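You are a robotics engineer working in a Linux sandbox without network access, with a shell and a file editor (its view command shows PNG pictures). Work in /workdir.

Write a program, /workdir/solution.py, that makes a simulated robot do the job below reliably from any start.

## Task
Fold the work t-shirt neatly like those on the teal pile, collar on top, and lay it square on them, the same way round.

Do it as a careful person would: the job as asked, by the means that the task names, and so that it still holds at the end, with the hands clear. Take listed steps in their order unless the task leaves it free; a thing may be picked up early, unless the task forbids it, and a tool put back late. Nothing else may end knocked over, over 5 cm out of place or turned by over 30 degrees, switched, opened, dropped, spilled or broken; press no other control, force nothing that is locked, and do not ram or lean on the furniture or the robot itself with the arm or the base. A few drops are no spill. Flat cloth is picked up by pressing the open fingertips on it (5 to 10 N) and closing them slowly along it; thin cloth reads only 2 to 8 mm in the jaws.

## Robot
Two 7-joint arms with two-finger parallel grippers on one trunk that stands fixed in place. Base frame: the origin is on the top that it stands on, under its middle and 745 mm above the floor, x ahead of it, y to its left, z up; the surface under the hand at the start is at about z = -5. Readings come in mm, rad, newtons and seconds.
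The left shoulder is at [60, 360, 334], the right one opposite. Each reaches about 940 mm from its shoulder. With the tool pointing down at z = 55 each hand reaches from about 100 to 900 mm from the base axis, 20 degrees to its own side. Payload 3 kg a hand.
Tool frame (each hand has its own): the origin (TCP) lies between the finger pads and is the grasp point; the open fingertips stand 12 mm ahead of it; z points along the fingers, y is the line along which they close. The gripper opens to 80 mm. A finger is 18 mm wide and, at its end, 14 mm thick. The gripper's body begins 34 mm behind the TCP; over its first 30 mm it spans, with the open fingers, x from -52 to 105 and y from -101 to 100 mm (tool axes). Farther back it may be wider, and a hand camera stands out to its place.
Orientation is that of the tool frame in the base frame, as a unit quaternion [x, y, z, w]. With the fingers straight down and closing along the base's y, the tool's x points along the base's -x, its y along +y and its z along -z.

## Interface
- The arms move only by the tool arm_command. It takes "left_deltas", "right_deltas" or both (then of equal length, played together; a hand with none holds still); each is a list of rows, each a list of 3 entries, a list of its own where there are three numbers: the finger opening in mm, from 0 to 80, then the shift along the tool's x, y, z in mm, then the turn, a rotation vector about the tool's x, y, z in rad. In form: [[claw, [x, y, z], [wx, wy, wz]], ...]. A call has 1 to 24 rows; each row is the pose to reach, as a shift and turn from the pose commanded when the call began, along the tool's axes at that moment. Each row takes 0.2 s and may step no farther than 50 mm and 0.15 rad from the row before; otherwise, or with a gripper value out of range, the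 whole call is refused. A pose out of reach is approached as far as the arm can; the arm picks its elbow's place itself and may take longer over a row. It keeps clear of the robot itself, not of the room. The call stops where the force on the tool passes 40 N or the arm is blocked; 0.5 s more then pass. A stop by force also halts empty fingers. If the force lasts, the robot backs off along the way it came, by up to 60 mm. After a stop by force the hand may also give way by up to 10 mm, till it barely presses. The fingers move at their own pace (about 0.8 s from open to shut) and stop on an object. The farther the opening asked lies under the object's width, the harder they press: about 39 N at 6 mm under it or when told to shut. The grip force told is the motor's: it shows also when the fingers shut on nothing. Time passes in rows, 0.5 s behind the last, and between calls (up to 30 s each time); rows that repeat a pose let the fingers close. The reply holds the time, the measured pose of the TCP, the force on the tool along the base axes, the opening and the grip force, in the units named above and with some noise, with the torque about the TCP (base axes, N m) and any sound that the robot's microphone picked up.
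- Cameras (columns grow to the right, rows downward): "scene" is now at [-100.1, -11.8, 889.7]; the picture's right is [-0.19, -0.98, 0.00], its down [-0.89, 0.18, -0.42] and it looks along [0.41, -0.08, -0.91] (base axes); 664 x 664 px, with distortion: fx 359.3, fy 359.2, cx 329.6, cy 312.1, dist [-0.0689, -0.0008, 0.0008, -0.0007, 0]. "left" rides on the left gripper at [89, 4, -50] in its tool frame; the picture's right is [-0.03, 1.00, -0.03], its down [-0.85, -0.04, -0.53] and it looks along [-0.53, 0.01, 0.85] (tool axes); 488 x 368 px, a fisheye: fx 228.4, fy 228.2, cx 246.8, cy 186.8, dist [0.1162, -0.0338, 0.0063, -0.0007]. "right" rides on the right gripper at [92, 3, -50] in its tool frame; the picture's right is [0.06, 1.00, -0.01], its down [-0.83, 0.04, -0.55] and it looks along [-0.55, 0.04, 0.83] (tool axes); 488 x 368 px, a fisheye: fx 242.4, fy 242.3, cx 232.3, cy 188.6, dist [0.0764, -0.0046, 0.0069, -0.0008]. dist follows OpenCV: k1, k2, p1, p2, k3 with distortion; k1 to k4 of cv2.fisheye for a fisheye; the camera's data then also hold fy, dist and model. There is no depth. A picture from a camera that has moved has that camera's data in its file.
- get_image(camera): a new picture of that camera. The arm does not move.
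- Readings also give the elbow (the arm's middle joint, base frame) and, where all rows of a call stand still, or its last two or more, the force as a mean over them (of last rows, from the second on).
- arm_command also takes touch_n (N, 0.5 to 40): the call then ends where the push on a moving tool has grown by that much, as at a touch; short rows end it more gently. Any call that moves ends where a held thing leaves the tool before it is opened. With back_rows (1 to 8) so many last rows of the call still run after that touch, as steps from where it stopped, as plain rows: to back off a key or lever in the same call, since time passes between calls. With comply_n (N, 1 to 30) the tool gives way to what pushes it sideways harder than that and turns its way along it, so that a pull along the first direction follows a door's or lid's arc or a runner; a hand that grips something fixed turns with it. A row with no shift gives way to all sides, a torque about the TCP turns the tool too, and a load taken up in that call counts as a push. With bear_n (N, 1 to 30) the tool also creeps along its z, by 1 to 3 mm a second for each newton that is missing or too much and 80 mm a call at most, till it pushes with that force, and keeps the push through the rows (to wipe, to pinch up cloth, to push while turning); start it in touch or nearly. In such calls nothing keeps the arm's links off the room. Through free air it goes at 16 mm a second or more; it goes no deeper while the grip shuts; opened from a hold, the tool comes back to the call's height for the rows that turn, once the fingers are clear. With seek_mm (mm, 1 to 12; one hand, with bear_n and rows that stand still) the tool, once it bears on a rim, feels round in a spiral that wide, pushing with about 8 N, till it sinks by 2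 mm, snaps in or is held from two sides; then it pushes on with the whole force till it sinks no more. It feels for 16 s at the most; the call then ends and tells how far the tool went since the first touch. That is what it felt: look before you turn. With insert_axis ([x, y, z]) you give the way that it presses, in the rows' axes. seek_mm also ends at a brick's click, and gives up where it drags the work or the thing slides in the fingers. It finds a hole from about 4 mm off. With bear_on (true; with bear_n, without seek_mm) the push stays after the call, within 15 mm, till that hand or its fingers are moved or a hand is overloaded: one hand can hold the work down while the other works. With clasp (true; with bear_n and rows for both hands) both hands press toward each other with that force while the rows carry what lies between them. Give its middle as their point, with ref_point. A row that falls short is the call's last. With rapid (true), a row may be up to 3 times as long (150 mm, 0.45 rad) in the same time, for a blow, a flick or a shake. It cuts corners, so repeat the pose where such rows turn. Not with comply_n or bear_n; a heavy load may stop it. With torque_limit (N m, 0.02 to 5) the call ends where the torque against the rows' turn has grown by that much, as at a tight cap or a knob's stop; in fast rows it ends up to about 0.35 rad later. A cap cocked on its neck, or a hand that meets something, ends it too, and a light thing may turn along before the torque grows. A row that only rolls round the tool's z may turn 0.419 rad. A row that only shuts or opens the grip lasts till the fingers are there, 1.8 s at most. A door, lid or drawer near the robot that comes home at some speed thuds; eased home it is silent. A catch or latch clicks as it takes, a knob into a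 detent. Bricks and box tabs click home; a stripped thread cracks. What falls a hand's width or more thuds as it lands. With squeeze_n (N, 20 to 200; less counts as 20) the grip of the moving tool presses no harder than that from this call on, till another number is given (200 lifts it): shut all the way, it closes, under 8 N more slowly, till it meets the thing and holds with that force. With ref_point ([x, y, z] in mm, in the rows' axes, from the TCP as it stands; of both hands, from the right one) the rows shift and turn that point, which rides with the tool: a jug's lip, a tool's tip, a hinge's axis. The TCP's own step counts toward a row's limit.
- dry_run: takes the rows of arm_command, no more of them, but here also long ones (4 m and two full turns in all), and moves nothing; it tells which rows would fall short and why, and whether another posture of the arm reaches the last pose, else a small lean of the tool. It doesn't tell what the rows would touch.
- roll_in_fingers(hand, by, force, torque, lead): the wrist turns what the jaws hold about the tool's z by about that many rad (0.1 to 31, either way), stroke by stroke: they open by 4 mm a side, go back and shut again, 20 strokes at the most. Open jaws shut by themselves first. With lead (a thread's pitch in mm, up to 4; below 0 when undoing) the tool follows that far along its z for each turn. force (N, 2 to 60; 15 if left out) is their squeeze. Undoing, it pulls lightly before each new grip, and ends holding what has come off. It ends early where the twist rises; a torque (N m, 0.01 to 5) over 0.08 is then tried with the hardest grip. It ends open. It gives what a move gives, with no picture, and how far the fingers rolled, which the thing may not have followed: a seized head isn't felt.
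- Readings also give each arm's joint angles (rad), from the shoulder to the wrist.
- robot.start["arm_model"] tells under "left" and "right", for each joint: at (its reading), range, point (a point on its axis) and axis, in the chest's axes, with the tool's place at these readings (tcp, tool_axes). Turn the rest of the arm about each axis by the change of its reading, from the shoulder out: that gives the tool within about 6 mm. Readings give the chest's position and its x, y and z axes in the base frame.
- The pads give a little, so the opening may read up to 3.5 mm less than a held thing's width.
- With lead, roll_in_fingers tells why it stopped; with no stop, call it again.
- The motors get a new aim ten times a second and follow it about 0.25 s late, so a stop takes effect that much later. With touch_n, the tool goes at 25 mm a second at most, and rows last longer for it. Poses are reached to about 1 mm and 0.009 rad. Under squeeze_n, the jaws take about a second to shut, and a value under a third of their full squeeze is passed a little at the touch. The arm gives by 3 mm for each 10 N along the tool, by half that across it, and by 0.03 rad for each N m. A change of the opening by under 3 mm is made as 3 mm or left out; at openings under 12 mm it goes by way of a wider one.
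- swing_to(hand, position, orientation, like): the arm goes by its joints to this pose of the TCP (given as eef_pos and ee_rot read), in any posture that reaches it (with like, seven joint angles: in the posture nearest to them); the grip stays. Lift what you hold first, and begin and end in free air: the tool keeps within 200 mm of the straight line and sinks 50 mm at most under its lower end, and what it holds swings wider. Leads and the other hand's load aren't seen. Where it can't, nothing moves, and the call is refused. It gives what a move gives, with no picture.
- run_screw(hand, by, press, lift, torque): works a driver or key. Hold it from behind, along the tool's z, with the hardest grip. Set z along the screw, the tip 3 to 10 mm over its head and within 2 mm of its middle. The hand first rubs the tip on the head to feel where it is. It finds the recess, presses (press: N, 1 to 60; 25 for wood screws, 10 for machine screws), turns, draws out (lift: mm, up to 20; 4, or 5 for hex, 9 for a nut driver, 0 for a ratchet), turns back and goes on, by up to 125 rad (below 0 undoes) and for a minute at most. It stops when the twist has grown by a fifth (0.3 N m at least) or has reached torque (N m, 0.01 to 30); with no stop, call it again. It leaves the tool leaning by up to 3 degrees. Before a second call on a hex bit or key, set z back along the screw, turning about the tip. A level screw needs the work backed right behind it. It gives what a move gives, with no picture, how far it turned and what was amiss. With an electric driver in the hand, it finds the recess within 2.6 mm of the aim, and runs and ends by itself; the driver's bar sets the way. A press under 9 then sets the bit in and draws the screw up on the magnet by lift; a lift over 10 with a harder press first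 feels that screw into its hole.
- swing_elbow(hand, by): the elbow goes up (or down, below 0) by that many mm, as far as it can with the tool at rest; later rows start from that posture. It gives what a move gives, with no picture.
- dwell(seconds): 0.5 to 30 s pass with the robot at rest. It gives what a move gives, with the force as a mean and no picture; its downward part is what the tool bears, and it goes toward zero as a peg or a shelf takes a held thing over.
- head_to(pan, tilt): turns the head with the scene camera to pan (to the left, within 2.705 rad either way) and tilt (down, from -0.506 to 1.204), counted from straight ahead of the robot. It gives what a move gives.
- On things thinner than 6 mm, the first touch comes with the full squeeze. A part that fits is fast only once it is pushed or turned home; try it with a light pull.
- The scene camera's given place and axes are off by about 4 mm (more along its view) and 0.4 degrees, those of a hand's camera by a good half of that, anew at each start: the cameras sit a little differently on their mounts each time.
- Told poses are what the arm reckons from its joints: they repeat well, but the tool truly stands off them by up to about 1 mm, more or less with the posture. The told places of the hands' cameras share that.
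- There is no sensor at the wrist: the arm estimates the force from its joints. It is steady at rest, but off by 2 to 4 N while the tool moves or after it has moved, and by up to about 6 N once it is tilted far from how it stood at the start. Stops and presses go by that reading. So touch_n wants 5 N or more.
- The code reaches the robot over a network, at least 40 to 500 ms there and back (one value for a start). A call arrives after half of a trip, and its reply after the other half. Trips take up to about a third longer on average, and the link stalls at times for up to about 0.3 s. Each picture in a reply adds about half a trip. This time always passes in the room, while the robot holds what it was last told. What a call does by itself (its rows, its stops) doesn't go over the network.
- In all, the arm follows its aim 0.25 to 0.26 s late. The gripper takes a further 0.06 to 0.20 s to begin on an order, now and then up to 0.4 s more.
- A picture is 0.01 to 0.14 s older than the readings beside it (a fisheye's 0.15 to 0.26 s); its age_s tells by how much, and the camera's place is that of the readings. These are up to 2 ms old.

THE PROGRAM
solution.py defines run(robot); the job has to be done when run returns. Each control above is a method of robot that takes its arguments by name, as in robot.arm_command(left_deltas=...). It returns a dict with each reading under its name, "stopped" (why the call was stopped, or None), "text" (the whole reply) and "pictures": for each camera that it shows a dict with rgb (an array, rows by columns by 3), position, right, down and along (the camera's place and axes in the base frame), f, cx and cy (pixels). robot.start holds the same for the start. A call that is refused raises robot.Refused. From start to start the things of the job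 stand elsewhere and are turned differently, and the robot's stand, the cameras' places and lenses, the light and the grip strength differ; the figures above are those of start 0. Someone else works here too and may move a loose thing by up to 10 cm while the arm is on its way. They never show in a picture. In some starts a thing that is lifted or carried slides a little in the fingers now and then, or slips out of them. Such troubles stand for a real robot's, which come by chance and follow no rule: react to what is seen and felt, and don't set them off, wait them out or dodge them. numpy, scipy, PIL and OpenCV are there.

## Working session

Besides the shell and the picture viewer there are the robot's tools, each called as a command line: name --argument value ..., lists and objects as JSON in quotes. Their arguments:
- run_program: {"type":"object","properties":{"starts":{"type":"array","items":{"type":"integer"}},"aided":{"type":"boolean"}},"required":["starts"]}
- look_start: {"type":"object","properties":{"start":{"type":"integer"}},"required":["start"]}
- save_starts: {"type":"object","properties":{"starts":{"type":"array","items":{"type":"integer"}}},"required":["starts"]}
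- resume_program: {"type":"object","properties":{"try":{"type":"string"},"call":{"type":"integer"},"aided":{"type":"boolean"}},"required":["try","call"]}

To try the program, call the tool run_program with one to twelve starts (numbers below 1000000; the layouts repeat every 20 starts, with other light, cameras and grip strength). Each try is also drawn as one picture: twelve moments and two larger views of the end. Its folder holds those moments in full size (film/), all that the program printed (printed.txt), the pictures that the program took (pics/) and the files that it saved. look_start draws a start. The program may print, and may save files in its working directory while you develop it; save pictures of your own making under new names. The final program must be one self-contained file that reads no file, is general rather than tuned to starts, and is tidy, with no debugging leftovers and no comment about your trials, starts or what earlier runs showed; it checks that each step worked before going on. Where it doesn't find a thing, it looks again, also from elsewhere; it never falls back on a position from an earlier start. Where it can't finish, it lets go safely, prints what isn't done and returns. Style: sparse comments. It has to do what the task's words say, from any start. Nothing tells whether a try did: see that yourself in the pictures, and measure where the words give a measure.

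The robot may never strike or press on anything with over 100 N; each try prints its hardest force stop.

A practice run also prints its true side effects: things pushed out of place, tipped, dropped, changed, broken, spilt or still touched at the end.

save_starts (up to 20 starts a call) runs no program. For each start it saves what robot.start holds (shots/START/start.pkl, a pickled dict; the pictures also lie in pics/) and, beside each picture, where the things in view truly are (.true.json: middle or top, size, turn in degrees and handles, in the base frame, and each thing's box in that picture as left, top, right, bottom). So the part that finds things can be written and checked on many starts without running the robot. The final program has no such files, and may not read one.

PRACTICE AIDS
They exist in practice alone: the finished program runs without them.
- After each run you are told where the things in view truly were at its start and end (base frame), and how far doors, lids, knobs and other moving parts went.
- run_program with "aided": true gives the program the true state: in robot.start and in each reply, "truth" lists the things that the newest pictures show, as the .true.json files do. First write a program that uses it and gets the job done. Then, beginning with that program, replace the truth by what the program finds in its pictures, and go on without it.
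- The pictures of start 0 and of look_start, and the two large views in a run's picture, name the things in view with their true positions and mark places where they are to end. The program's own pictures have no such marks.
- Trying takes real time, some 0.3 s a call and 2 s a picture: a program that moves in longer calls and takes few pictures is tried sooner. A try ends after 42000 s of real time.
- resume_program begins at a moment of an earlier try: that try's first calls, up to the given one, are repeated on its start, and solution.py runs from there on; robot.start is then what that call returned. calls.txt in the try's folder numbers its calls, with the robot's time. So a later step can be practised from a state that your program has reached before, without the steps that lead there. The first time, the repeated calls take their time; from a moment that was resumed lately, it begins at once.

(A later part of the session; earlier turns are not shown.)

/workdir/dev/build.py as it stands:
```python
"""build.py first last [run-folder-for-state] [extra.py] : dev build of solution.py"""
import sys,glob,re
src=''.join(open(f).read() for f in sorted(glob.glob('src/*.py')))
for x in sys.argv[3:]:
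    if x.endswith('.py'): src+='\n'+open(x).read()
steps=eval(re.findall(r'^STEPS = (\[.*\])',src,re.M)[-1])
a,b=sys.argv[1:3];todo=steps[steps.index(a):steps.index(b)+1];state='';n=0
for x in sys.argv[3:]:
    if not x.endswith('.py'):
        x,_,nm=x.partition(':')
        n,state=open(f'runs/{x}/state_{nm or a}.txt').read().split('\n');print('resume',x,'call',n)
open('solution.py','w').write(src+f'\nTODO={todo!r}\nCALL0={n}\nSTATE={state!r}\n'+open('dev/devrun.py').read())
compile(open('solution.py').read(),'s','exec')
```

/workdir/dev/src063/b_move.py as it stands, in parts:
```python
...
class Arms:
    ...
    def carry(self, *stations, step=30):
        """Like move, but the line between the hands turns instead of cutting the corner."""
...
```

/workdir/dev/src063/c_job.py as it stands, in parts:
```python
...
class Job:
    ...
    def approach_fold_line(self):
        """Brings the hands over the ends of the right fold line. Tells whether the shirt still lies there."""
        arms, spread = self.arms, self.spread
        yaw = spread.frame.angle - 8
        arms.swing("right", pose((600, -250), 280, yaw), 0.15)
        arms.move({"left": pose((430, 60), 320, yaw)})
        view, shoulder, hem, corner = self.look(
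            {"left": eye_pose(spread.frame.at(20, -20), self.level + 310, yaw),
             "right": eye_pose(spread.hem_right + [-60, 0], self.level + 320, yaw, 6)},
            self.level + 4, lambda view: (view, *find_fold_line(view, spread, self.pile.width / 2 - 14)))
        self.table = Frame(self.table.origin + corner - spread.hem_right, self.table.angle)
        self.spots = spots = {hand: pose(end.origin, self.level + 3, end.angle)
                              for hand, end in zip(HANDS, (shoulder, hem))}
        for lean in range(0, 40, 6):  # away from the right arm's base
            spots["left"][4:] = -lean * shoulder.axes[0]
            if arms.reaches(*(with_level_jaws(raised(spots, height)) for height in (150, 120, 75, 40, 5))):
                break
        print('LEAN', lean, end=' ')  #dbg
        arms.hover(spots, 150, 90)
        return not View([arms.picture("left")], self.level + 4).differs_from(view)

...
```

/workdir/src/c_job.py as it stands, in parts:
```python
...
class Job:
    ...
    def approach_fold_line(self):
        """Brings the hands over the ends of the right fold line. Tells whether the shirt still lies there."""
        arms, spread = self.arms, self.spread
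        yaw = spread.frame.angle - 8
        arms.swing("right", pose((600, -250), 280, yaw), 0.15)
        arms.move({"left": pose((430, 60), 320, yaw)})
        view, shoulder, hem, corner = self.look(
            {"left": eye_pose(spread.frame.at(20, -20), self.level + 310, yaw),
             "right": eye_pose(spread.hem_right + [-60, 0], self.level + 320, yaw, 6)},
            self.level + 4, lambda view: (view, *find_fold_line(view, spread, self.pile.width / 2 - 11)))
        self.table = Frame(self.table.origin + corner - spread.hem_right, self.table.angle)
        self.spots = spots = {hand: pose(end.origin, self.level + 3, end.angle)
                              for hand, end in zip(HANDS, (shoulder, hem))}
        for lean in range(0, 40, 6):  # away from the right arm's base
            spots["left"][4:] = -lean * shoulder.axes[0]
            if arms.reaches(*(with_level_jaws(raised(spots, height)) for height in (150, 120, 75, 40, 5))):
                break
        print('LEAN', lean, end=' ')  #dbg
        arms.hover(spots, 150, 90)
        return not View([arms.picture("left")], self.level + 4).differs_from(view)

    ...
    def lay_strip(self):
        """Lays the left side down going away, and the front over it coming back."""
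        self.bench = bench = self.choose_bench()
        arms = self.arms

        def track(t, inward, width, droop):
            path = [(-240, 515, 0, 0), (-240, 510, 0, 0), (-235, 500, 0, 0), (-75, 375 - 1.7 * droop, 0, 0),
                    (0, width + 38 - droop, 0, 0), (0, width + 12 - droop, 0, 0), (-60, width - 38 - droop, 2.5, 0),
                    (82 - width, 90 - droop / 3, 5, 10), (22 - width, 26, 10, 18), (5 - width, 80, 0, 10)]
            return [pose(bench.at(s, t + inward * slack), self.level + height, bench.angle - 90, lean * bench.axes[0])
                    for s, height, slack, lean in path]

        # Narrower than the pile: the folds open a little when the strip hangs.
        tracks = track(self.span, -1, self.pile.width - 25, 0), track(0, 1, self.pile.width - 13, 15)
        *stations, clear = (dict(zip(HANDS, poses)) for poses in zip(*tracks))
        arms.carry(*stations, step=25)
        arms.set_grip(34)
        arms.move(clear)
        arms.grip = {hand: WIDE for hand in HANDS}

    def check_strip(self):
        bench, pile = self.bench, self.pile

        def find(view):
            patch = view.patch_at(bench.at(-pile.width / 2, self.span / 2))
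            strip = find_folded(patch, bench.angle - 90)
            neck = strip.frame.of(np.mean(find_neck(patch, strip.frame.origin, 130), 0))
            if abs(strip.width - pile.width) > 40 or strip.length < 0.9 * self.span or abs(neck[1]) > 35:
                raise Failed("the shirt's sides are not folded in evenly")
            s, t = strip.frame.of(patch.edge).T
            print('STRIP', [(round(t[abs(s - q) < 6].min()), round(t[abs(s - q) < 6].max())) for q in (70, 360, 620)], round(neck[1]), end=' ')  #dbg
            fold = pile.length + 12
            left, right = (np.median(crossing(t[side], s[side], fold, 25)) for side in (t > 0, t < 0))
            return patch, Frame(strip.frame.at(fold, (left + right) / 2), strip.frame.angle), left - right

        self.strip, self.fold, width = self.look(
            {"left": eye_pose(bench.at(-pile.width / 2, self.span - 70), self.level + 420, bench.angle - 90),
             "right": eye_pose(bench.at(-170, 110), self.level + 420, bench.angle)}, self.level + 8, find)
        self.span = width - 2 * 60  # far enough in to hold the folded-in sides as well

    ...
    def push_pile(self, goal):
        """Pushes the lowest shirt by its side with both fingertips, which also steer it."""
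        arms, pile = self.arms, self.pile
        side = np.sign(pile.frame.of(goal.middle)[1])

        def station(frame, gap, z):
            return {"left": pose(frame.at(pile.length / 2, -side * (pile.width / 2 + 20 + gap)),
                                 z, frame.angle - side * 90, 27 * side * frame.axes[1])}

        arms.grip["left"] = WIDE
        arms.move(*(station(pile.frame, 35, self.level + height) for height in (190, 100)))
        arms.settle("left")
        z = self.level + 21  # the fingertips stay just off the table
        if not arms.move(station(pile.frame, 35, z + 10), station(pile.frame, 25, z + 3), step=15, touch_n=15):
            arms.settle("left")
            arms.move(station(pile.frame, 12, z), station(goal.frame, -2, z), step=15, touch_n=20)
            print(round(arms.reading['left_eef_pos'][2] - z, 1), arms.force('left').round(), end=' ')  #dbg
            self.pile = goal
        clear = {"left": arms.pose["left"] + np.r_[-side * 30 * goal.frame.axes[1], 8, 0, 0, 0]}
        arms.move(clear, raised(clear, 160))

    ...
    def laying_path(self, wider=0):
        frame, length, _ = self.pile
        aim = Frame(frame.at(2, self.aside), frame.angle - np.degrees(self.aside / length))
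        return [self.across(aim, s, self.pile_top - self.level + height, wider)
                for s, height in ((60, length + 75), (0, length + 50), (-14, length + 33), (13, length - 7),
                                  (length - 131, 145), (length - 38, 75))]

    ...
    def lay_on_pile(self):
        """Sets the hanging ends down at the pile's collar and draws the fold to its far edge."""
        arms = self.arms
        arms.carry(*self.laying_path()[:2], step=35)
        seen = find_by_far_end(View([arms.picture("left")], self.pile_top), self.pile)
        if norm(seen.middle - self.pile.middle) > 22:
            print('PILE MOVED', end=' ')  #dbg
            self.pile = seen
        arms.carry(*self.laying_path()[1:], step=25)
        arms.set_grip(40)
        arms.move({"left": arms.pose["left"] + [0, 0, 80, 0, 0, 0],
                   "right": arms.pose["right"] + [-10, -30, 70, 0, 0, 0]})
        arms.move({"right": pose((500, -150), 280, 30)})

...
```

View /workdir/pics/t.png

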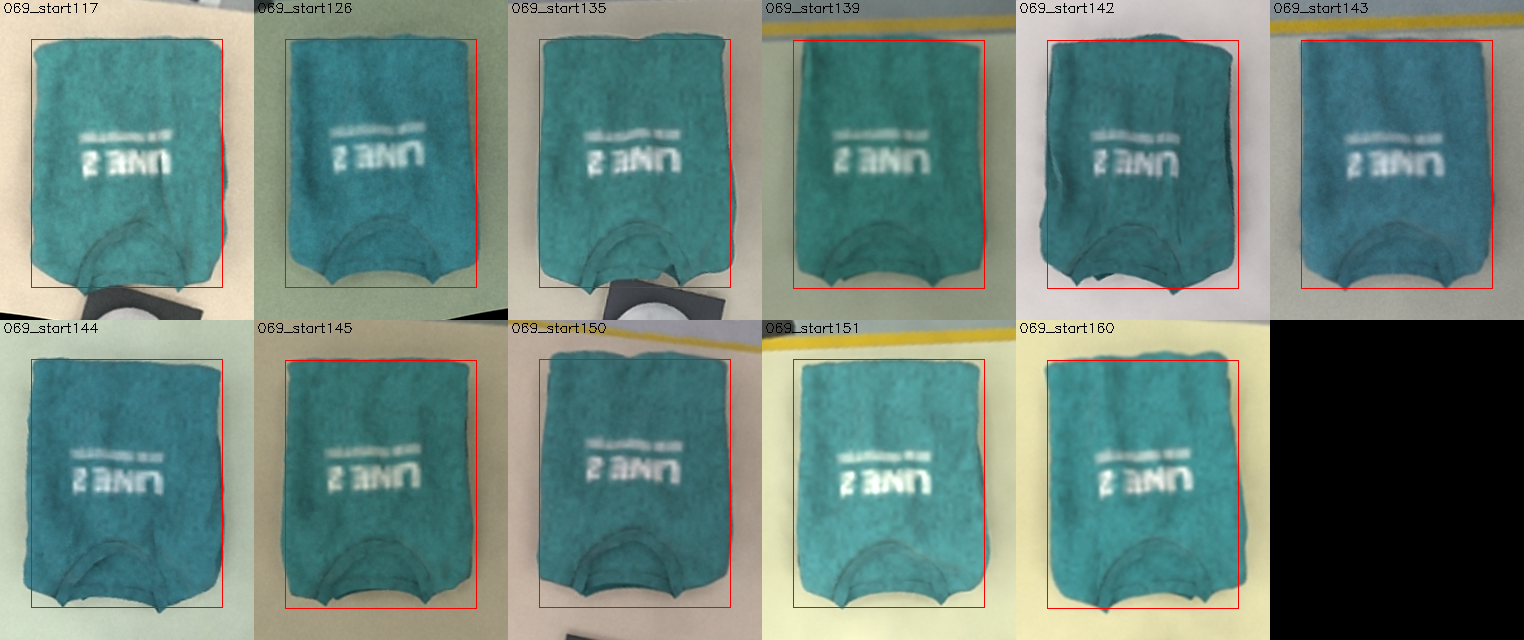

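```bash
cd /workdir && grep -A12 "open_pleats" runs/069_start162/log.txt | cut -c1-260; sed -i 's/1440/1700/g' dev/stages.py; python dev/strip2.py 069 ; cp pics/h.png pics/h1.png; python dev/stages.py 069_start142 069_start144 069_start160
```

```text
[open_pleats @54 t99]
55 arm  t 103.2  | l [418.5, 56.6, 421.2] F[-0.3, -0.2, -2.2] o7.0 g27.9 q[-0.1, -0.5, 0.6, 2.2, 0.5, 1.2, -1.2] | r [420.3, -76.6, 421.6] F[0.2, 0.4, -1.3] o6.3 g32.1 q[2.0, -1.2, -1.0, 2.3, -0.8, 1.3, -0.2]
56 dwe  t 104.4  | l [418.5, 56.3, 421.2] F[0.0, -0.2, -2.0] o7.0 g28.0 q[-0.1, -0.5, 0.6, 2.2, 0.5, 1.2, -1.2] | r [420.3, -76.6, 421.3] F[1.2, -0.2, -0.3] o6.3 g32.3 q[2.0, -1.2, -1.0, 2.3, -0.8, 1.3, -0.3]
57 pic scene
58 dry every row is in reach
59 arm  t 106.4  | l [418.4, 56.1, 421.0] F[-0.1, 0.1, -2.4] o7.0 g27.9 q[-0.1, -0.4, 0.7, 2.2, 0.4, 1.3, -1.2] | r [420.0, -76.9, 421.5] F[-0.2, 0.3, -0.7] o6.3 g31.7 q[2.1, -1.1, -1.0, 2.2, -0.8, 1.4, -0.2]
[lay_on_pile @59 t106]
60 arm  t 110.5  | l [388.9, 451.4, 442.8] F[-1.7, -10.4, -2.3] o7.0 g28.4 q[-0.3, -0.7, -0.0, 2.4, 0.1, 1.5, -2.1] | r [363.9, 302.9, 442.3] F[0.8, 9.5, -1.0] o6.3 g31.9 q[1.6, 0.5, -0.7, 1.2, 0.4, 1.3, -0.4]
[-0.286, -0.658, -0.03, 2.391, 0.077, 1.463, -2.128] [1.599, 0.525, -0.677, 1.216, 0.398, 1.309, -0.391]
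start117 ang -80.0 at [ 478. -140.] len 676 [(-130, 135), (-136, 136), (-137, 141), (-141, 142), (-147, 132)] neck 3.0 tips ds 2.0 hem [679, 674, 678]
start126 ang -102.1 at [ 515. -168.] len 678 [(-130, 114), (-130, 126), (-128, 133), (-131, 131), (-134, 123)] neck -12.0 tips ds -6.0 hem [688, 677, 681]
start135 ang -76.3 at [491. -93.] len 673 [(-134, 129), (-133, 133), (-129, 133), (-130, 130), (-130, 126)] neck -6.0 tips ds -0.0 hem [682, 672, 678]
start139 ang -83.8 at [ 491. -158.] len 633 [(-129, 123), (-128, 129), (-128, 132), (-133, 130), (-142, 124)] neck -3.0 tips ds -8.0 hem [641, 636, 638]
start142 ang -101.9 at [ 501. -165.] len 676 [(-125, 123), (-127, 130), (-130, 129), (-134, 132), (-133, 123)] neck -21.0 tips ds -18.0 hem [683, 674, 682]
start143 ang -96.8 at [ 497. -201.] len 675 [(-139, 118), (-132, 131), (-130, 132), (-128, 127), (-128, 127)] neck -10.0 tips ds -8.0 hem [691, 675, 675]
start144 ang -99.0 at [ 527. -152.] len 684 [(-127, 126), (-129, 130), (-129, 130), (-130, 124), (-132, 118)] neck -0.0 tips ds -6.0 hem [689, 683, 687]
start145 ang -99.5 at [ 510. -176.] len 681 [(-128, 123), (-127, 128), (-129, 129), (-131, 133), (-135, 126)] neck 1.0 tips ds -1.0 hem [686, 680, 682]
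start150 ang -83.7 at [ 493. -171.] len 668 [(-128, 125), (-127, 128), (-121, 137), (-125, 131), (-129, 128)] neck -2.0 tips ds 2.0 hem [676, 667, 669]
start151 ang -96.8 at [ 470. -127.] len 684 [(-127, 121), (-126, 126), (-126, 130), (-131, 129), (-129, 129)] neck -8.0 tips ds -6.0 hem [692, 683, 686]
start160 ang -93.7 at [ 514. -142.] len 673 [(-133, 120), (-130, 132), (-130, 130), (-129, 132), (-132, 128)] neck -6.0 tips ds 0.0 hem [691, 674, 673]
start162 ang -103.0 at [ 492. -163.] len 678 [(-128, 115), (-121, 121), (-123, 123), (-124, 123), (-124, 120)] neck -13.0 tips ds -1.0 hem [687, 679, 679]
069_start142 4.294354838709681 {'left': 9.119126159516412, 'right': 16.713782399333947} 39.45
069_start144 -0.9500000000000002 {'left': 11.0, 'right': 17.609101327874875} 34.85
069_start160 0.6287457191780788 {'left': 11.0, 'right': 13.314768559271439} 39.4
```

View /workdir/pics/h.png

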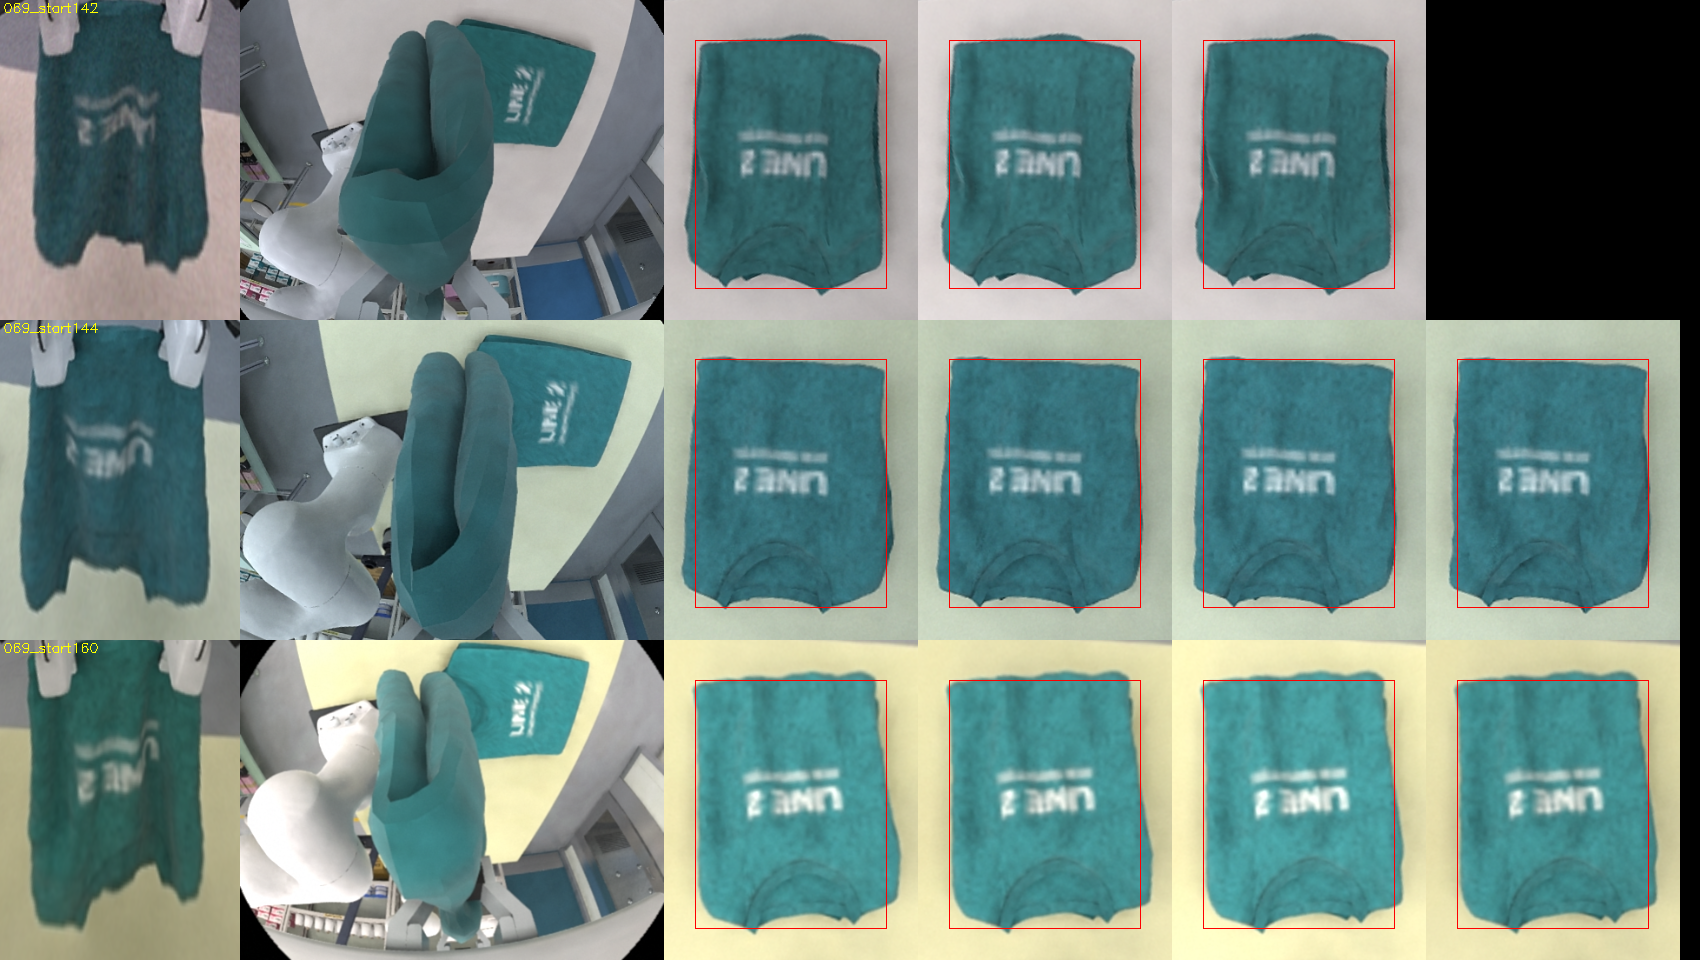

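View /workdir/pics/h1.png

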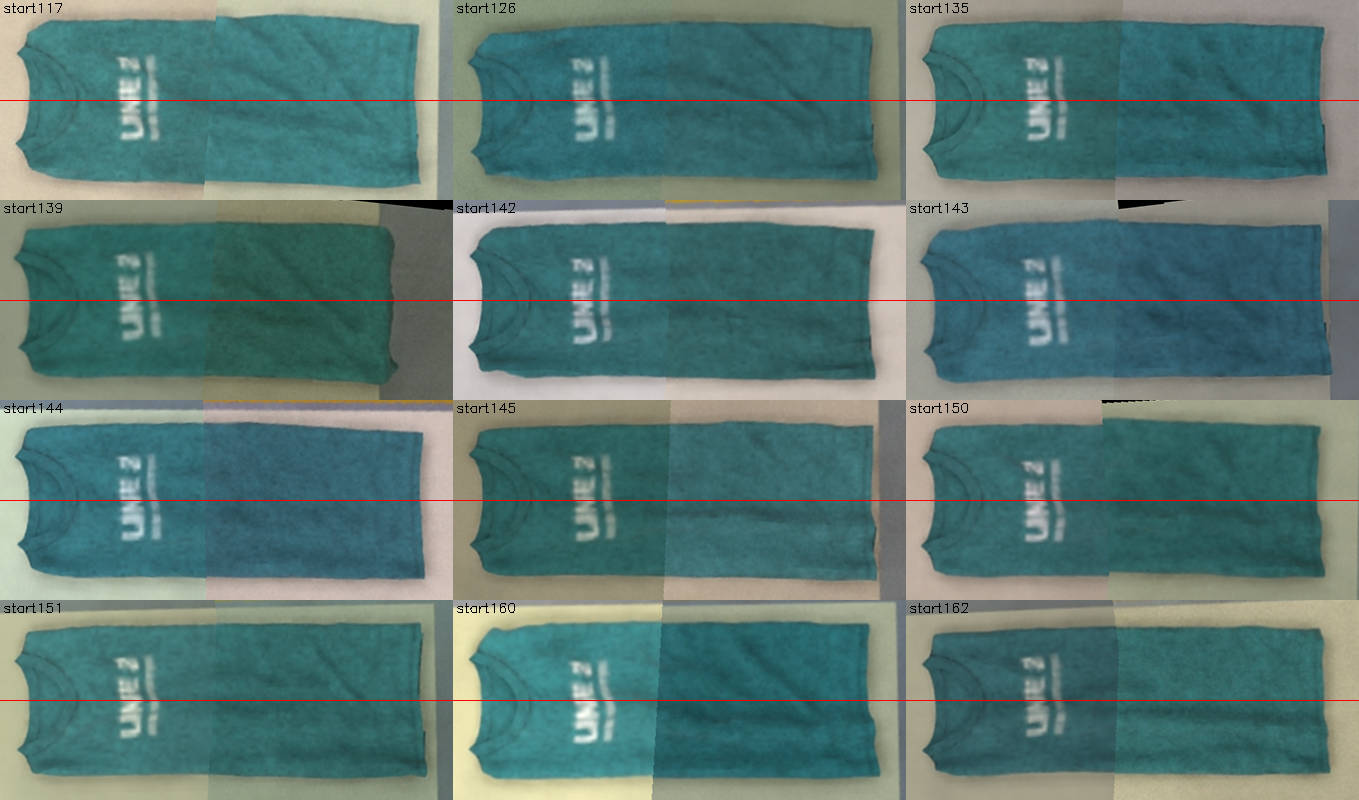

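```bash
cd /workdir && python - <<'EOF'
p='src/c_job.py';s=open(p).read()
s=s.replace("(-75, 375 - 1.7 * droop, 0, 0)","(-75, 375 - 1.5 * droop, 0, 0)")
s=s.replace("self.pile.width - 25, 0), track(0, 1, self.pile.width - 13, 15)","self.pile.width - 27, 0), track(0, 1, self.pile.width - 15, 15)")
s=s.replace("self.pile.width / 2 - 11)","self.pile.width / 2 - 14)")
s=s.replace("z = self.level + 21","z = self.level + 19")
s=s.replace("self.span = width - 2 * 60  #","self.span = max(width - 2 * 60, 142)  #")
s=s.replace("arms.carry(*self.laying_path()[:2], step=35)","arms.carry(*self.laying_path()[:2], step=20)")
open(p,'w').write(s)
EOF
python dev/build.py lay_on_pile lay_on_pile 069_start162
```

```text
resume 069_start162 call 59
```

resume_program --try "069_start162" --call 59 --aided true

```text
start 162: the program ran to its end; ended at 114 s after 2 calls; force stops 0; side effects: staff tee is still touched; picture: runs/070_start162/film.png
truly, at the start (base frame, mm): work t-shirt middle [386.0, -30.0, 4.0], its own corners (two of the hem, then the upper outer ends) [[627.0, -246.0, -4.0], [683.0, 213.0, 7.0], [287.0, 292.0, 8.0], [232.0, -376.0, 1.0]], the middle of its top edge [153.0, -37.0, -4.0], 72% lying open; folded work t-shirt middle [478.0, 484.0, 23.0], turned 72.0 degrees; folded work t-shirt middle [477.0, 496.0, 3.0], turned 69.0 degrees
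truly, at the end (base frame, mm): work t-shirt middle [375.0, 381.0, 290.0], its own corners (two of the hem, then the upper outer ends) [[359.0, 289.0, 130.0], [396.0, 416.0, 137.0], [396.0, 392.0, 193.0], [370.0, 406.0, 219.0]], the middle of its top edge [349.0, 367.0, 111.0], 6% lying open; folded work t-shirt middle [471.0, 449.0, 23.0], turned 73.0 degrees; folded work t-shirt middle [470.0, 462.0, 3.0], turned 71.0 degrees
  NOTE 60 right : row 21 (row 21: the arm would meet the other arm; short by 14.0 mm and 0.0 rad)
AT [[390.0, 451.0, 443.0, -103.0, -1.0, -6.0], [362.0, 310.0, 443.0, 77.0, 3.0, 12.0]]
EXC lay_on_pile an arm cannot reach its place
[(466, 0.06)] END 60 113.3 wall 79
```

```bash
cd /workdir && python - <<'EOF'
p='src/c_job.py';s=open(p).read()
s=s.replace("        arms.carry(*self.laying_path()[:2], step=20)\n","""        try:
            arms.carry(*self.laying_path()[:2], step=35)
        except Failed:  # the wrists may have come too close together
            self.apart = {hand: lean + 4 for hand, lean in self.apart.items()}
            arms.carry(self.laying_path()[1])
""")
open(p,'w').write(s)
EOF
python dev/build.py lay_on_pile return_pile 069_start162
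```

```text
resume 069_start162 call 59
```

resume_program --try "069_start162" --call 59 --aided true

```text
start 162: the program ran to its end; ended at 168 s after 24 calls; force stops 0; side effects: none; picture: runs/071_start162/film.png
truly, at the start (base frame, mm): work t-shirt middle [386.0, -30.0, 4.0], its own corners (two of the hem, then the upper outer ends) [[627.0, -246.0, -4.0], [683.0, 213.0, 7.0], [287.0, 292.0, 8.0], [232.0, -376.0, 1.0]], the middle of its top edge [153.0, -37.0, -4.0], 72% lying open; folded work t-shirt middle [478.0, 484.0, 23.0], turned 72.0 degrees; folded work t-shirt middle [477.0, 496.0, 3.0], turned 69.0 degrees
truly, at the end (base frame, mm): work t-shirt middle [499.0, 476.0, 46.0], its own corners (two of the hem, then the upper outer ends) [[340.0, 434.0, 42.0], [391.0, 551.0, 43.0], [417.0, 517.0, 38.0], [419.0, 495.0, 57.0]], the middle of its top edge [316.0, 513.0, 35.0], 27% lying open; folded work t-shirt middle [480.0, 479.0, 23.0], turned 73.0 degrees; folded work t-shirt middle [478.0, 492.0, 3.0], turned 70.0 degrees
  NOTE 60 right : row 12 (row 12: the arm would meet the other arm; short by 25.0 mm and 0.017 rad)
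AT [[389.0, 452.0, 443.0, -104.0, -1.0, -6.0], [364.0, 303.0, 442.0, 77.0, 3.0, 12.0]]
BEYOND 21 -9 OFF [  4. -36.] 0.3 [-0. -2. -2.] OFF [ 8. -4.] [(82, 0.27)] END 82 167.2 wall 402
```

```bash
cd /workdir && python dev/build.py survey return_pile
```

```text
(no output)
```

run_program --starts '[162,142,143,144,145,135,139,150,122,160,117,126]' --aided true

```text
start 162: the program ran to its end; ended at 165 s after 80 calls; force stops 0; side effects: none; picture: runs/072_start162/film.png
truly, at the start (base frame, mm): work t-shirt middle [386.0, -30.0, 4.0], its own corners (two of the hem, then the upper outer ends) [[627.0, -246.0, -4.0], [683.0, 213.0, 7.0], [287.0, 292.0, 8.0], [232.0, -376.0, 1.0]], the middle of its top edge [153.0, -37.0, -4.0], 72% lying open; folded work t-shirt middle [478.0, 484.0, 23.0], turned 72.0 degrees; folded work t-shirt middle [477.0, 496.0, 3.0], turned 69.0 degrees
truly, at the end (base frame, mm): work t-shirt middle [496.0, 482.0, 46.0], its own corners (two of the hem, then the upper outer ends) [[354.0, 444.0, 44.0], [388.0, 577.0, 45.0], [434.0, 514.0, 38.0], [395.0, 530.0, 52.0]], the middle of its top edge [324.0, 542.0, 35.0], 28% lying open; folded work t-shirt middle [478.0, 480.0, 23.0], turned 73.0 degrees; folded work t-shirt middle [476.0, 494.0, 3.0], turned 71.0 degrees
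PILE 24.0 351 272 LEAN 0 PINCH 3.7@35 4.1@29 STRIP [(-131, 117), (-126, 125), (-134, 124)] -8 OFF [-1. 35.] 0.3 [ 0.  0. -0.] OFF [ 4. -6.] APART 18 PINCH 6.7@31 5.5@34 ROLL [2. 3.] 1 BEYOND 15 11 OFF [  3. -41.] -0.1 [-0. -2. -2.] OFF [2. 0.] [(82, 0.28)] END 79 164.3 wall 1434

start 142: the program ran to its end; ended at 178 s after 87 calls; force stops 0; side effects: none; picture: runs/072_start142/film.png
truly, at the start (base frame, mm): work t-shirt middle [386.0, -30.0, 4.0], its own corners (two of the hem, then the upper outer ends) [[627.0, -246.0, -4.0], [683.0, 213.0, 7.0], [287.0, 292.0, 8.0], [232.0, -376.0, 1.0]], the middle of its top edge [153.0, -37.0, -4.0], 72% lying open; folded work t-shirt middle [478.0, 484.0, 23.0], turned 72.0 degrees; folded work t-shirt middle [477.0, 496.0, 3.0], turned 69.0 degrees
truly, at the end (base frame, mm): work t-shirt middle [490.0, 487.0, 45.0], its own corners (two of the hem, then the upper outer ends) [[334.0, 447.0, 48.0], [400.0, 611.0, 48.0], [420.0, 529.0, 38.0], [392.0, 517.0, 43.0]], the middle of its top edge [311.0, 545.0, 35.0], 29% lying open; folded work t-shirt middle [481.0, 483.0, 23.0], turned 73.0 degrees; folded work t-shirt middle [480.0, 496.0, 3.0], turned 70.0 degrees
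PILE 32.0 348 270 LEAN 0 PINCH 3.6@38 3.6@38 STRIP [(-134, 115), (-132, 130), (-127, 129)] -12 OFF [-1. 35.] -0.2 [-0.  1. -0.] OFF [ 4. -6.] APART 19 PINCH 6.0@35 6.0@31 ROLL [5. 0.] 1 TUCK 1 98 [-1.  1. -1.] [ 98. 131.] BEYOND 18 6 OFF [  3. -41.] -0.2 [ 2. -0.  1.] OFF [-4.  6.] [(81, 0.29)] END 86 177.0 wall 1415

start 143: the program ran to its end; ended at 245 s after 97 calls; force stops 0; side effects: none; picture: runs/072_start143/film.png
truly, at the start (base frame, mm): work t-shirt middle [409.0, -31.0, 4.0], its own corners (two of the hem, then the upper outer ends) [[659.0, -236.0, -4.0], [696.0, 225.0, 7.0], [297.0, 287.0, 8.0], [270.0, -382.0, 1.0]], the middle of its top edge [177.0, -48.0, -4.0], 72% lying open; folded work t-shirt middle [537.0, 483.0, 24.0], turned 85.0 degrees; folded work t-shirt middle [532.0, 491.0, 3.0], turned 83.0 degrees
truly, at the end (base frame, mm): work t-shirt middle [558.0, 479.0, 50.0], its own corners (two of the hem, then the upper outer ends) [[443.0, 414.0, 37.0], [432.0, 539.0, 37.0], [509.0, 496.0, 53.0], [474.0, 516.0, 65.0]], the middle of its top edge [379.0, 481.0, 35.0], 28% lying open; folded work t-shirt middle [536.0, 480.0, 24.0], turned 86.0 degrees; folded work t-shirt middle [532.0, 486.0, 3.0], turned 84.0 degrees
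PILE 32.0 348 271 LEAN 0 PINCH 4.3@13 4.5@22 STRIP [(-129, 125), (-131, 131), (-130, 132)] -10 OFF [ -6. 110.] -0.1 [-0. -2.  1.] OFF [ 3. -7.] APART 26 PINCH 8.2@17 8.5@22 ROLL [0. 7.] 1 TUCK -1 89 [ 1. -2. -2.] [  89. -131.] TUCK -1 89 [ 1. -1.  0.] [  89. -123.] TUCK -1 91 [ 1. -3.  0.] [  91. -117.] BEYOND 16 -15 OFF [  -4. -117.] 0.3 [ 1. -4. -0.] OFF [ 3. -6.] [(86, 0.28)] END 96 243.8 wall 1707

start 144: the program ran to its end; ended at 190 s after 86 calls; force stops 0; side effects: none; picture: runs/072_start144/film.png
truly, at the start (base frame, mm): work t-shirt middle [389.0, -60.0, 1.0], its own corners (two of the hem, then the upper outer ends) [[634.0, -272.0, -8.0], [683.0, 188.0, 4.0], [286.0, 260.0, 4.0], [241.0, -408.0, -2.0]], the middle of its top edge [156.0, -71.0, -8.0], 72% lying open; folded work t-shirt middle [458.0, 510.0, 20.0], turned 86.0 degrees; folded work t-shirt middle [454.0, 513.0, 0.0], turned 84.0 degrees
truly, at the end (base frame, mm): work t-shirt middle [476.0, 504.0, 44.0], its own corners (two of the hem, then the upper outer ends) [[327.0, 421.0, 35.0], [337.0, 565.0, 34.0], [406.0, 500.0, 43.0], [392.0, 542.0, 56.0]], the middle of its top edge [297.0, 517.0, 32.0], 28% lying open; folded work t-shirt middle [458.0, 507.0, 20.0], turned 87.0 degrees; folded work t-shirt middle [454.0, 509.0, 0.0], turned 84.0 degrees
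PILE 26.0 348 271 LEAN 0 PINCH 4.6@8 4.2@25 STRIP [(-129, 125), (-131, 133), (-137, 124)] -4 OFF [-3. 80.] -0.6 [-0.  2.  1.] OFF [ 4. -6.] APART 22 PINCH 8.0@19 8.0@19 ROLL [0. 4.] 1 TUCK -1 115 [ 1. -1.  0.] [ 115. -131.] BEYOND 12 -4 OFF [ -0. -86.] -0.3 [ 2. -2.  1.] OFF [-0. -6.] [(85, 0.28)] END 85 188.9 wall 1522

start 145: the program ran to its end; ended at 192 s after 87 calls; force stops 0; side effects: none; picture: runs/072_start145/film.png
truly, at the start (base frame, mm): work t-shirt middle [425.0, -44.0, 9.0], its own corners (two of the hem, then the upper outer ends) [[667.0, -260.0, 1.0], [722.0, 200.0, 12.0], [326.0, 277.0, 13.0], [272.0, -390.0, 5.0]], the middle of its top edge [192.0, -52.0, 1.0], 72% lying open; folded work t-shirt middle [520.0, 510.0, 28.0], turned 90.0 degrees; folded work t-shirt middle [515.0, 509.0, 8.0], turned 88.0 degrees
truly, at the end (base frame, mm): work t-shirt middle [536.0, 515.0, 52.0], its own corners (two of the hem, then the upper outer ends) [[378.0, 431.0, 49.0], [397.0, 584.0, 55.0], [449.0, 525.0, 43.0], [449.0, 526.0, 61.0]], the middle of its top edge [355.0, 504.0, 40.0], 28% lying open; folded work t-shirt middle [524.0, 506.0, 28.0], turned 91.0 degrees; folded work t-shirt middle [519.0, 505.0, 8.0], turned 88.0 degrees
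PILE 33.0 347 270 LEAN 0 PINCH 3.9@25 3.9@25 STRIP [(-128, 120), (-129, 132), (-131, 131)] -10 OFF [ -9. 135.] 1.4 [-1.  2. -0.] OFF [ 2. -7.] APART 21 PINCH 6.2@26 6.2@33 ROLL [5. 0.] 1 TUCK -1 77 [-1. -3.  0.] [  77. -131.] BEYOND 15 -9 OFF [  -8. -142.] -0.1 [-1. -3.  0.] OFF [ 1. -1.] [(81, 0.28)] END 86 191.0 wall 1536

start 135: the program ran to its end; ended at 192 s after 93 calls; force stops 0; side effects: none; picture: runs/072_start135/film.png
truly, at the start (base frame, mm): work t-shirt middle [426.0, 2.0, 4.0], its own corners (two of the hem, then the upper outer ends) [[728.0, -116.0, -4.0], [620.0, 334.0, 7.0], [222.0, 269.0, 8.0], [403.0, -376.0, 1.0]], the middle of its top edge [211.0, -86.0, -4.0], 72% lying open; folded work t-shirt middle [319.0, 532.0, 24.0], turned 100.0 degrees
truly, at the end (base frame, mm): work t-shirt middle [342.0, 532.0, 48.0], its own corners (two of the hem, then the upper outer ends) [[230.0, 421.0, 44.0], [206.0, 563.0, 42.0], [282.0, 532.0, 38.0], [240.0, 551.0, 57.0]], the middle of its top edge [159.0, 505.0, 35.0], 29% lying open; folded work t-shirt middle [322.0, 528.0, 24.0], turned 100.0 degrees; folded work t-shirt middle [314.0, 538.0, 3.0], turned 98.0 degrees
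PILE 29.0 351 272 LEAN 0 PINCH 3.6@34 4.3@34 STRIP [(-132, 127), (-127, 131), (-130, 132)] -5 OFF [ 0. 85.] -0.8 [ 2. -0. -0.] OFF [ 5. -7.] APART 18 PINCH 7.2@28 5.8@30 ROLL [0. 6.] 1 TUCK -1 93 [ 2. -2.  1.] [  93. -132.] TUCK -1 97 [ 2. -3.  1.] [  97. -124.] BEYOND 24 2 OFF [  5. -92.] -0.2 [ 2. -2.  0.] OFF [ 7. -5.] [(88, 0.29)] END 92 191.6 wall 1570

start 139: the program ran to its end; ended at 197 s after 93 calls; force stops 0; side effects: none; picture: runs/072_start139/film.png
truly, at the start (base frame, mm): work t-shirt middle [419.0, 41.0, 3.0], its own corners (two of the hem, then the upper outer ends) [[712.0, -97.0, -5.0], [635.0, 359.0, 6.0], [233.0, 321.0, 7.0], [370.0, -334.0, 0.0]], the middle of its top edge [198.0, -33.0, -5.0], 72% lying open; folded work t-shirt middle [407.0, 602.0, 23.0], turned 103.0 degrees
truly, at the end (base frame, mm): work t-shirt middle [418.0, 610.0, 48.0], its own corners (two of the hem, then the upper outer ends) [[296.0, 499.0, 37.0], [275.0, 651.0, 37.0], [343.0, 614.0, 41.0], [328.0, 596.0, 61.0]], the middle of its top edge [245.0, 552.0, 34.0], 28% lying open; folded work t-shirt middle [408.0, 599.0, 23.0], turned 104.0 degrees; folded work t-shirt middle [404.0, 598.0, 2.0], turned 101.0 degrees
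PILE 34.0 345 269 LEAN 0 PINCH 3.8@32 3.8@32 STRIP [(-136, 117), (-134, 135), (-134, 132)] -18 OFF [-19. 194.] 0.0 [0. 2. 0.] OFF [ 2. -8.] APART 18 PINCH 7.3@7 6.6@16 ROLL [1. 0.] 1 TUCK -1 68 [1. 1. 0.] [  67. -131.] TUCK -1 71 [-1. -1. -1.] [  71. -123.] BEYOND 17 -13 OFF [ -18. -203.] 0.3 [ 0. -1. -1.] OFF [-1. -2.] [(87, 0.28)] END 92 196.9 wall 1583

start 150: the program ran to its end; ended at 162 s after 85 calls; force stops 0; side effects: none; picture: runs/072_start150/film.png
truly, at the start (base frame, mm): work t-shirt middle [402.0, -90.0, 4.0], its own corners (two of the hem, then the upper outer ends) [[706.0, -203.0, -5.0], [591.0, 245.0, 7.0], [194.0, 175.0, 7.0], [384.0, -468.0, 0.0]], the middle of its top edge [188.0, -181.0, -5.0], 72% lying open; folded work t-shirt middle [399.0, 467.0, 23.0], turned 104.0 degrees; folded work t-shirt middle [394.0, 466.0, 3.0], turned 101.0 degrees
truly, at the end (base frame, mm): work t-shirt middle [420.0, 466.0, 47.0], its own corners (two of the hem, then the upper outer ends) [[318.0, 359.0, 35.0], [281.0, 544.0, 38.0], [328.0, 484.0, 38.0], [328.0, 457.0, 55.0]], the middle of its top edge [239.0, 417.0, 34.0], 30% lying open; folded work t-shirt middle [400.0, 460.0, 23.0], turned 104.0 degrees; folded work t-shirt middle [395.0, 458.0, 3.0], turned 101.0 degrees
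PILE 21.0 350 272 LEAN 18 PINCH 4.1@8 4.3@23 STRIP [(-133, 124), (-127, 135), (-133, 132)] -6 OFF [-3. 75.] 0.7 [-1.  0.  1.] OFF [ 2. -9.] APART 18 PINCH 7.0@12 7.8@17 ROLL [5. 1.] 1 BEYOND 21 -16 OFF [ -1. -84.] 0.2 [ 0.  2. -2.] OFF [ 3. -6.] [(84, 0.3)] END 84 161.8 wall 1481

start 122: the program ran to its end; ended at 191 s after 86 calls; force stops 0; side effects: none; picture: runs/072_start122/film.png
truly, at the start (base frame, mm): work t-shirt middle [386.0, -30.0, 4.0], its own corners (two of the hem, then the upper outer ends) [[627.0, -246.0, -4.0], [683.0, 213.0, 7.0], [287.0, 292.0, 8.0], [232.0, -376.0, 1.0]], the middle of its top edge [153.0, -37.0, -4.0], 72% lying open; folded work t-shirt middle [478.0, 484.0, 23.0], turned 72.0 degrees; folded work t-shirt middle [477.0, 496.0, 3.0], turned 69.0 degrees
truly, at the end (base frame, mm): work t-shirt middle [503.0, 489.0, 46.0], its own corners (two of the hem, then the upper outer ends) [[345.0, 457.0, 37.0], [388.0, 604.0, 39.0], [423.0, 516.0, 39.0], [424.0, 537.0, 47.0]], the middle of its top edge [336.0, 539.0, 35.0], 27% lying open; folded work t-shirt middle [480.0, 483.0, 23.0], turned 73.0 degrees; folded work t-shirt middle [479.0, 497.0, 3.0], turned 71.0 degrees
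PILE 28.0 348 270 LEAN 0 PINCH 4.0@28 4.4@39 STRIP [(-132, 116), (-128, 126), (-132, 131)] -10 OFF [-1. 40.] 0.4 [-1. -1. -0.] OFF [ 3. -3.] APART 18 PINCH 7.0@29 7.3@30 ROLL [3. 0.] 1 TUCK 1 93 [ 0. -0.  0.] [ 93. 131.] BEYOND 14 10 OFF [  2. -44.] 0.1 [ 0. -2. -0.] OFF [6. 7.] [(83, 0.27)] END 85 189.6 wall 1544

start 160: the program ran to its end; ended at 199 s after 97 calls; force stops 0; side effects: none; picture: runs/072_start160/film.png
truly, at the start (base frame, mm): work t-shirt middle [350.0, -5.0, 6.0], its own corners (two of the hem, then the upper outer ends) [[630.0, -169.0, -3.0], [593.0, 292.0, 9.0], [189.0, 290.0, 9.0], [269.0, -375.0, 2.0]], the middle of its top edge [124.0, -59.0, -3.0], 72% lying open
truly, at the end (base frame, mm): work t-shirt middle [434.0, 543.0, 50.0], its own corners (two of the hem, then the upper outer ends) [[319.0, 438.0, 46.0], [320.0, 590.0, 46.0], [375.0, 554.0, 53.0], [334.0, 551.0, 53.0]], the middle of its top edge [242.0, 521.0, 36.0], 30% lying open; folded work t-shirt middle [419.0, 535.0, 25.0], turned 96.0 degrees; folded work t-shirt middle [415.0, 533.0, 4.0], turned 94.0 degrees
PILE 31.0 348 271 LEAN 0 PINCH 3.9@38 3.9@38 STRIP [(-141, 126), (-136, 135), (-132, 131)] -6 OFF [ -7. 115.] 0.1 [ 0.  1. -0.] OFF [ 3. -7.] APART 18 PINCH 6.7@33 5.7@34 ROLL [0. 0.] 1 TUCK 1 112 [-0.  0.  1.] [112. 131.] TUCK -1 85 [ 0. -0. -1.] [  85. -131.] TUCK 1 154 [0. 0. 0.] [154. 123.] BEYOND 20 1 OFF [  -4. -122.] -0.9 [-1. -1.  0.] OFF [-1. -1.] [(85, 0.3)] END 96 198.7 wall 1564

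start 117: the program ran to its end; ended at 171 s after 89 calls; force stops 0; side effects: none; picture: runs/072_start117/film.png
truly, at the start (base frame, mm): work t-shirt middle [352.0, -32.0, 6.0], its own corners (two of the hem, then the upper outer ends) [[658.0, -139.0, -3.0], [534.0, 307.0, 9.0], [137.0, 228.0, 9.0], [343.0, -410.0, 2.0]], the middle of its top edge [140.0, -128.0, -3.0], 72% lying open
truly, at the end (base frame, mm): work t-shirt middle [356.0, 499.0, 48.0], its own corners (two of the hem, then the upper outer ends) [[243.0, 374.0, 44.0], [197.0, 517.0, 41.0], [285.0, 475.0, 39.0], [271.0, 490.0, 55.0]], the middle of its top edge [180.0, 460.0, 36.0], 28% lying open; folded work t-shirt middle [337.0, 494.0, 25.0], turned 104.0 degrees; folded work t-shirt middle [333.0, 495.0, 4.0], turned 102.0 degrees
PILE 29.0 349 272 LEAN 18 PINCH 3.5@35 4.3@32 STRIP [(-131, 128), (-133, 139), (-142, 126)] 1 OFF [-0. 75.] -0.4 [-0.  0. -1.] OFF [ 4. -6.] APART 18 PINCH 7.3@28 7.3@30 ROLL [0. 0.] 1 TUCK -1 95 [ 2. -0. -1.] [  95. -132.] BEYOND 16 3 OFF [  4. -81.] 0.2 [ 1. -4. -1.] OFF [ 6. -7.] [(84, 0.28)] END 88 170.8 wall 1419

start 126: the program ran to its end; ended at 174 s after 80 calls; force stops 0; side effects: none; picture: runs/072_start126/film.png
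truly, at the start (base frame, mm): work t-shirt middle [380.0, -57.0, 8.0], its own corners (two of the hem, then the upper outer ends) [[639.0, -251.0, -1.0], [656.0, 211.0, 11.0], [254.0, 255.0, 11.0], [256.0, -414.0, 4.0]], the middle of its top edge [149.0, -84.0, -1.0], 72% lying open; folded work t-shirt middle [545.0, 485.0, 27.0], turned 73.0 degrees; folded work t-shirt middle [544.0, 499.0, 6.0], turned 70.0 degrees
truly, at the end (base frame, mm): work t-shirt middle [561.0, 478.0, 49.0], its own corners (two of the hem, then the upper outer ends) [[419.0, 463.0, 44.0], [459.0, 590.0, 50.0], [484.0, 512.0, 48.0], [468.0, 515.0, 57.0]], the middle of its top edge [383.0, 528.0, 38.0], 29% lying open; folded work t-shirt middle [543.0, 478.0, 27.0], turned 74.0 degrees; folded work t-shirt middle [542.0, 493.0, 6.0], turned 72.0 degrees
PILE 28.0 350 272 LEAN 0 PINCH 4.1@23 3.9@25 STRIP [(-129, 120), (-129, 133), (-139, 128)] -6 OFF [-3. 75.] -0.2 [2. 1. 2.] OFF [ 4. -8.] APART 22 PINCH 6.2@24 6.4@31 ROLL [5. 0.] 1 BEYOND 15 -1 OFF [  0. -83.] -0.2 [-0. -2. -2.] OFF [ 1. -3.] [(78, 0.29)] END 79 173.4 wall 1533
```

```bash
cd /workdir && python dev/ev.py 6 072
```

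```text
072_start117 tips [[-1, -71], [-7, 76]] end [360, 359, 359] sides [(-144, 139), (-145, 143), (-140, 138)]
072_start122 tips [[-2, -65], [-2, 84]] end [360, 359, 362] sides [(-134, 145), (-130, 146), (-128, 144)]
072_start126 tips [[-9, -75], [-11, 72]] end [360, 361, 360] sides [(-147, 142), (-135, 140), (-129, 134)]
072_start135 tips [[-8, -72], [-7, 75]] end [368, 371, 371] sides [(-147, 146), (-144, 141), (-138, 131)]
072_start139 tips [[-8, -88], [-19, 60]] end [350, 356, 349] sides [(-152, 138), (-147, 141), (-135, 144)]
072_start142 tips [[-19, -65], [-18, 80]] end [349, 356, 354] sides [(-139, 147), (-135, 148), (-130, 140)]
072_start143 tips [[2, -91], [-11, 61]] end [363, 361, 358] sides [(-148, 137), (-144, 138), (-133, 136)]
072_start144 tips [[-6, -76], [-12, 70]] end [360, 359, 356] sides [(-145, 137), (-147, 137), (-135, 134)]
072_start145 tips [[-10, -81], [-13, 62]] end [354, 354, 350] sides [(-148, 138), (-139, 139), (-129, 139)]
072_start150 tips [[-3, -75], [-7, 44]] end [364, 365, 361] sides [(-144, 135), (-140, 136), (-137, 131)]
072_start160 tips [[-17, -72], [-20, 74]] end [359, 363, 361] sides [(-148, 148), (-143, 148), (-134, 147)]
072_start162 tips [[-8, -65], [-7, 87]] end [360, 362, 364] sides [(-138, 144), (-130, 139), (-128, 134)]
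```

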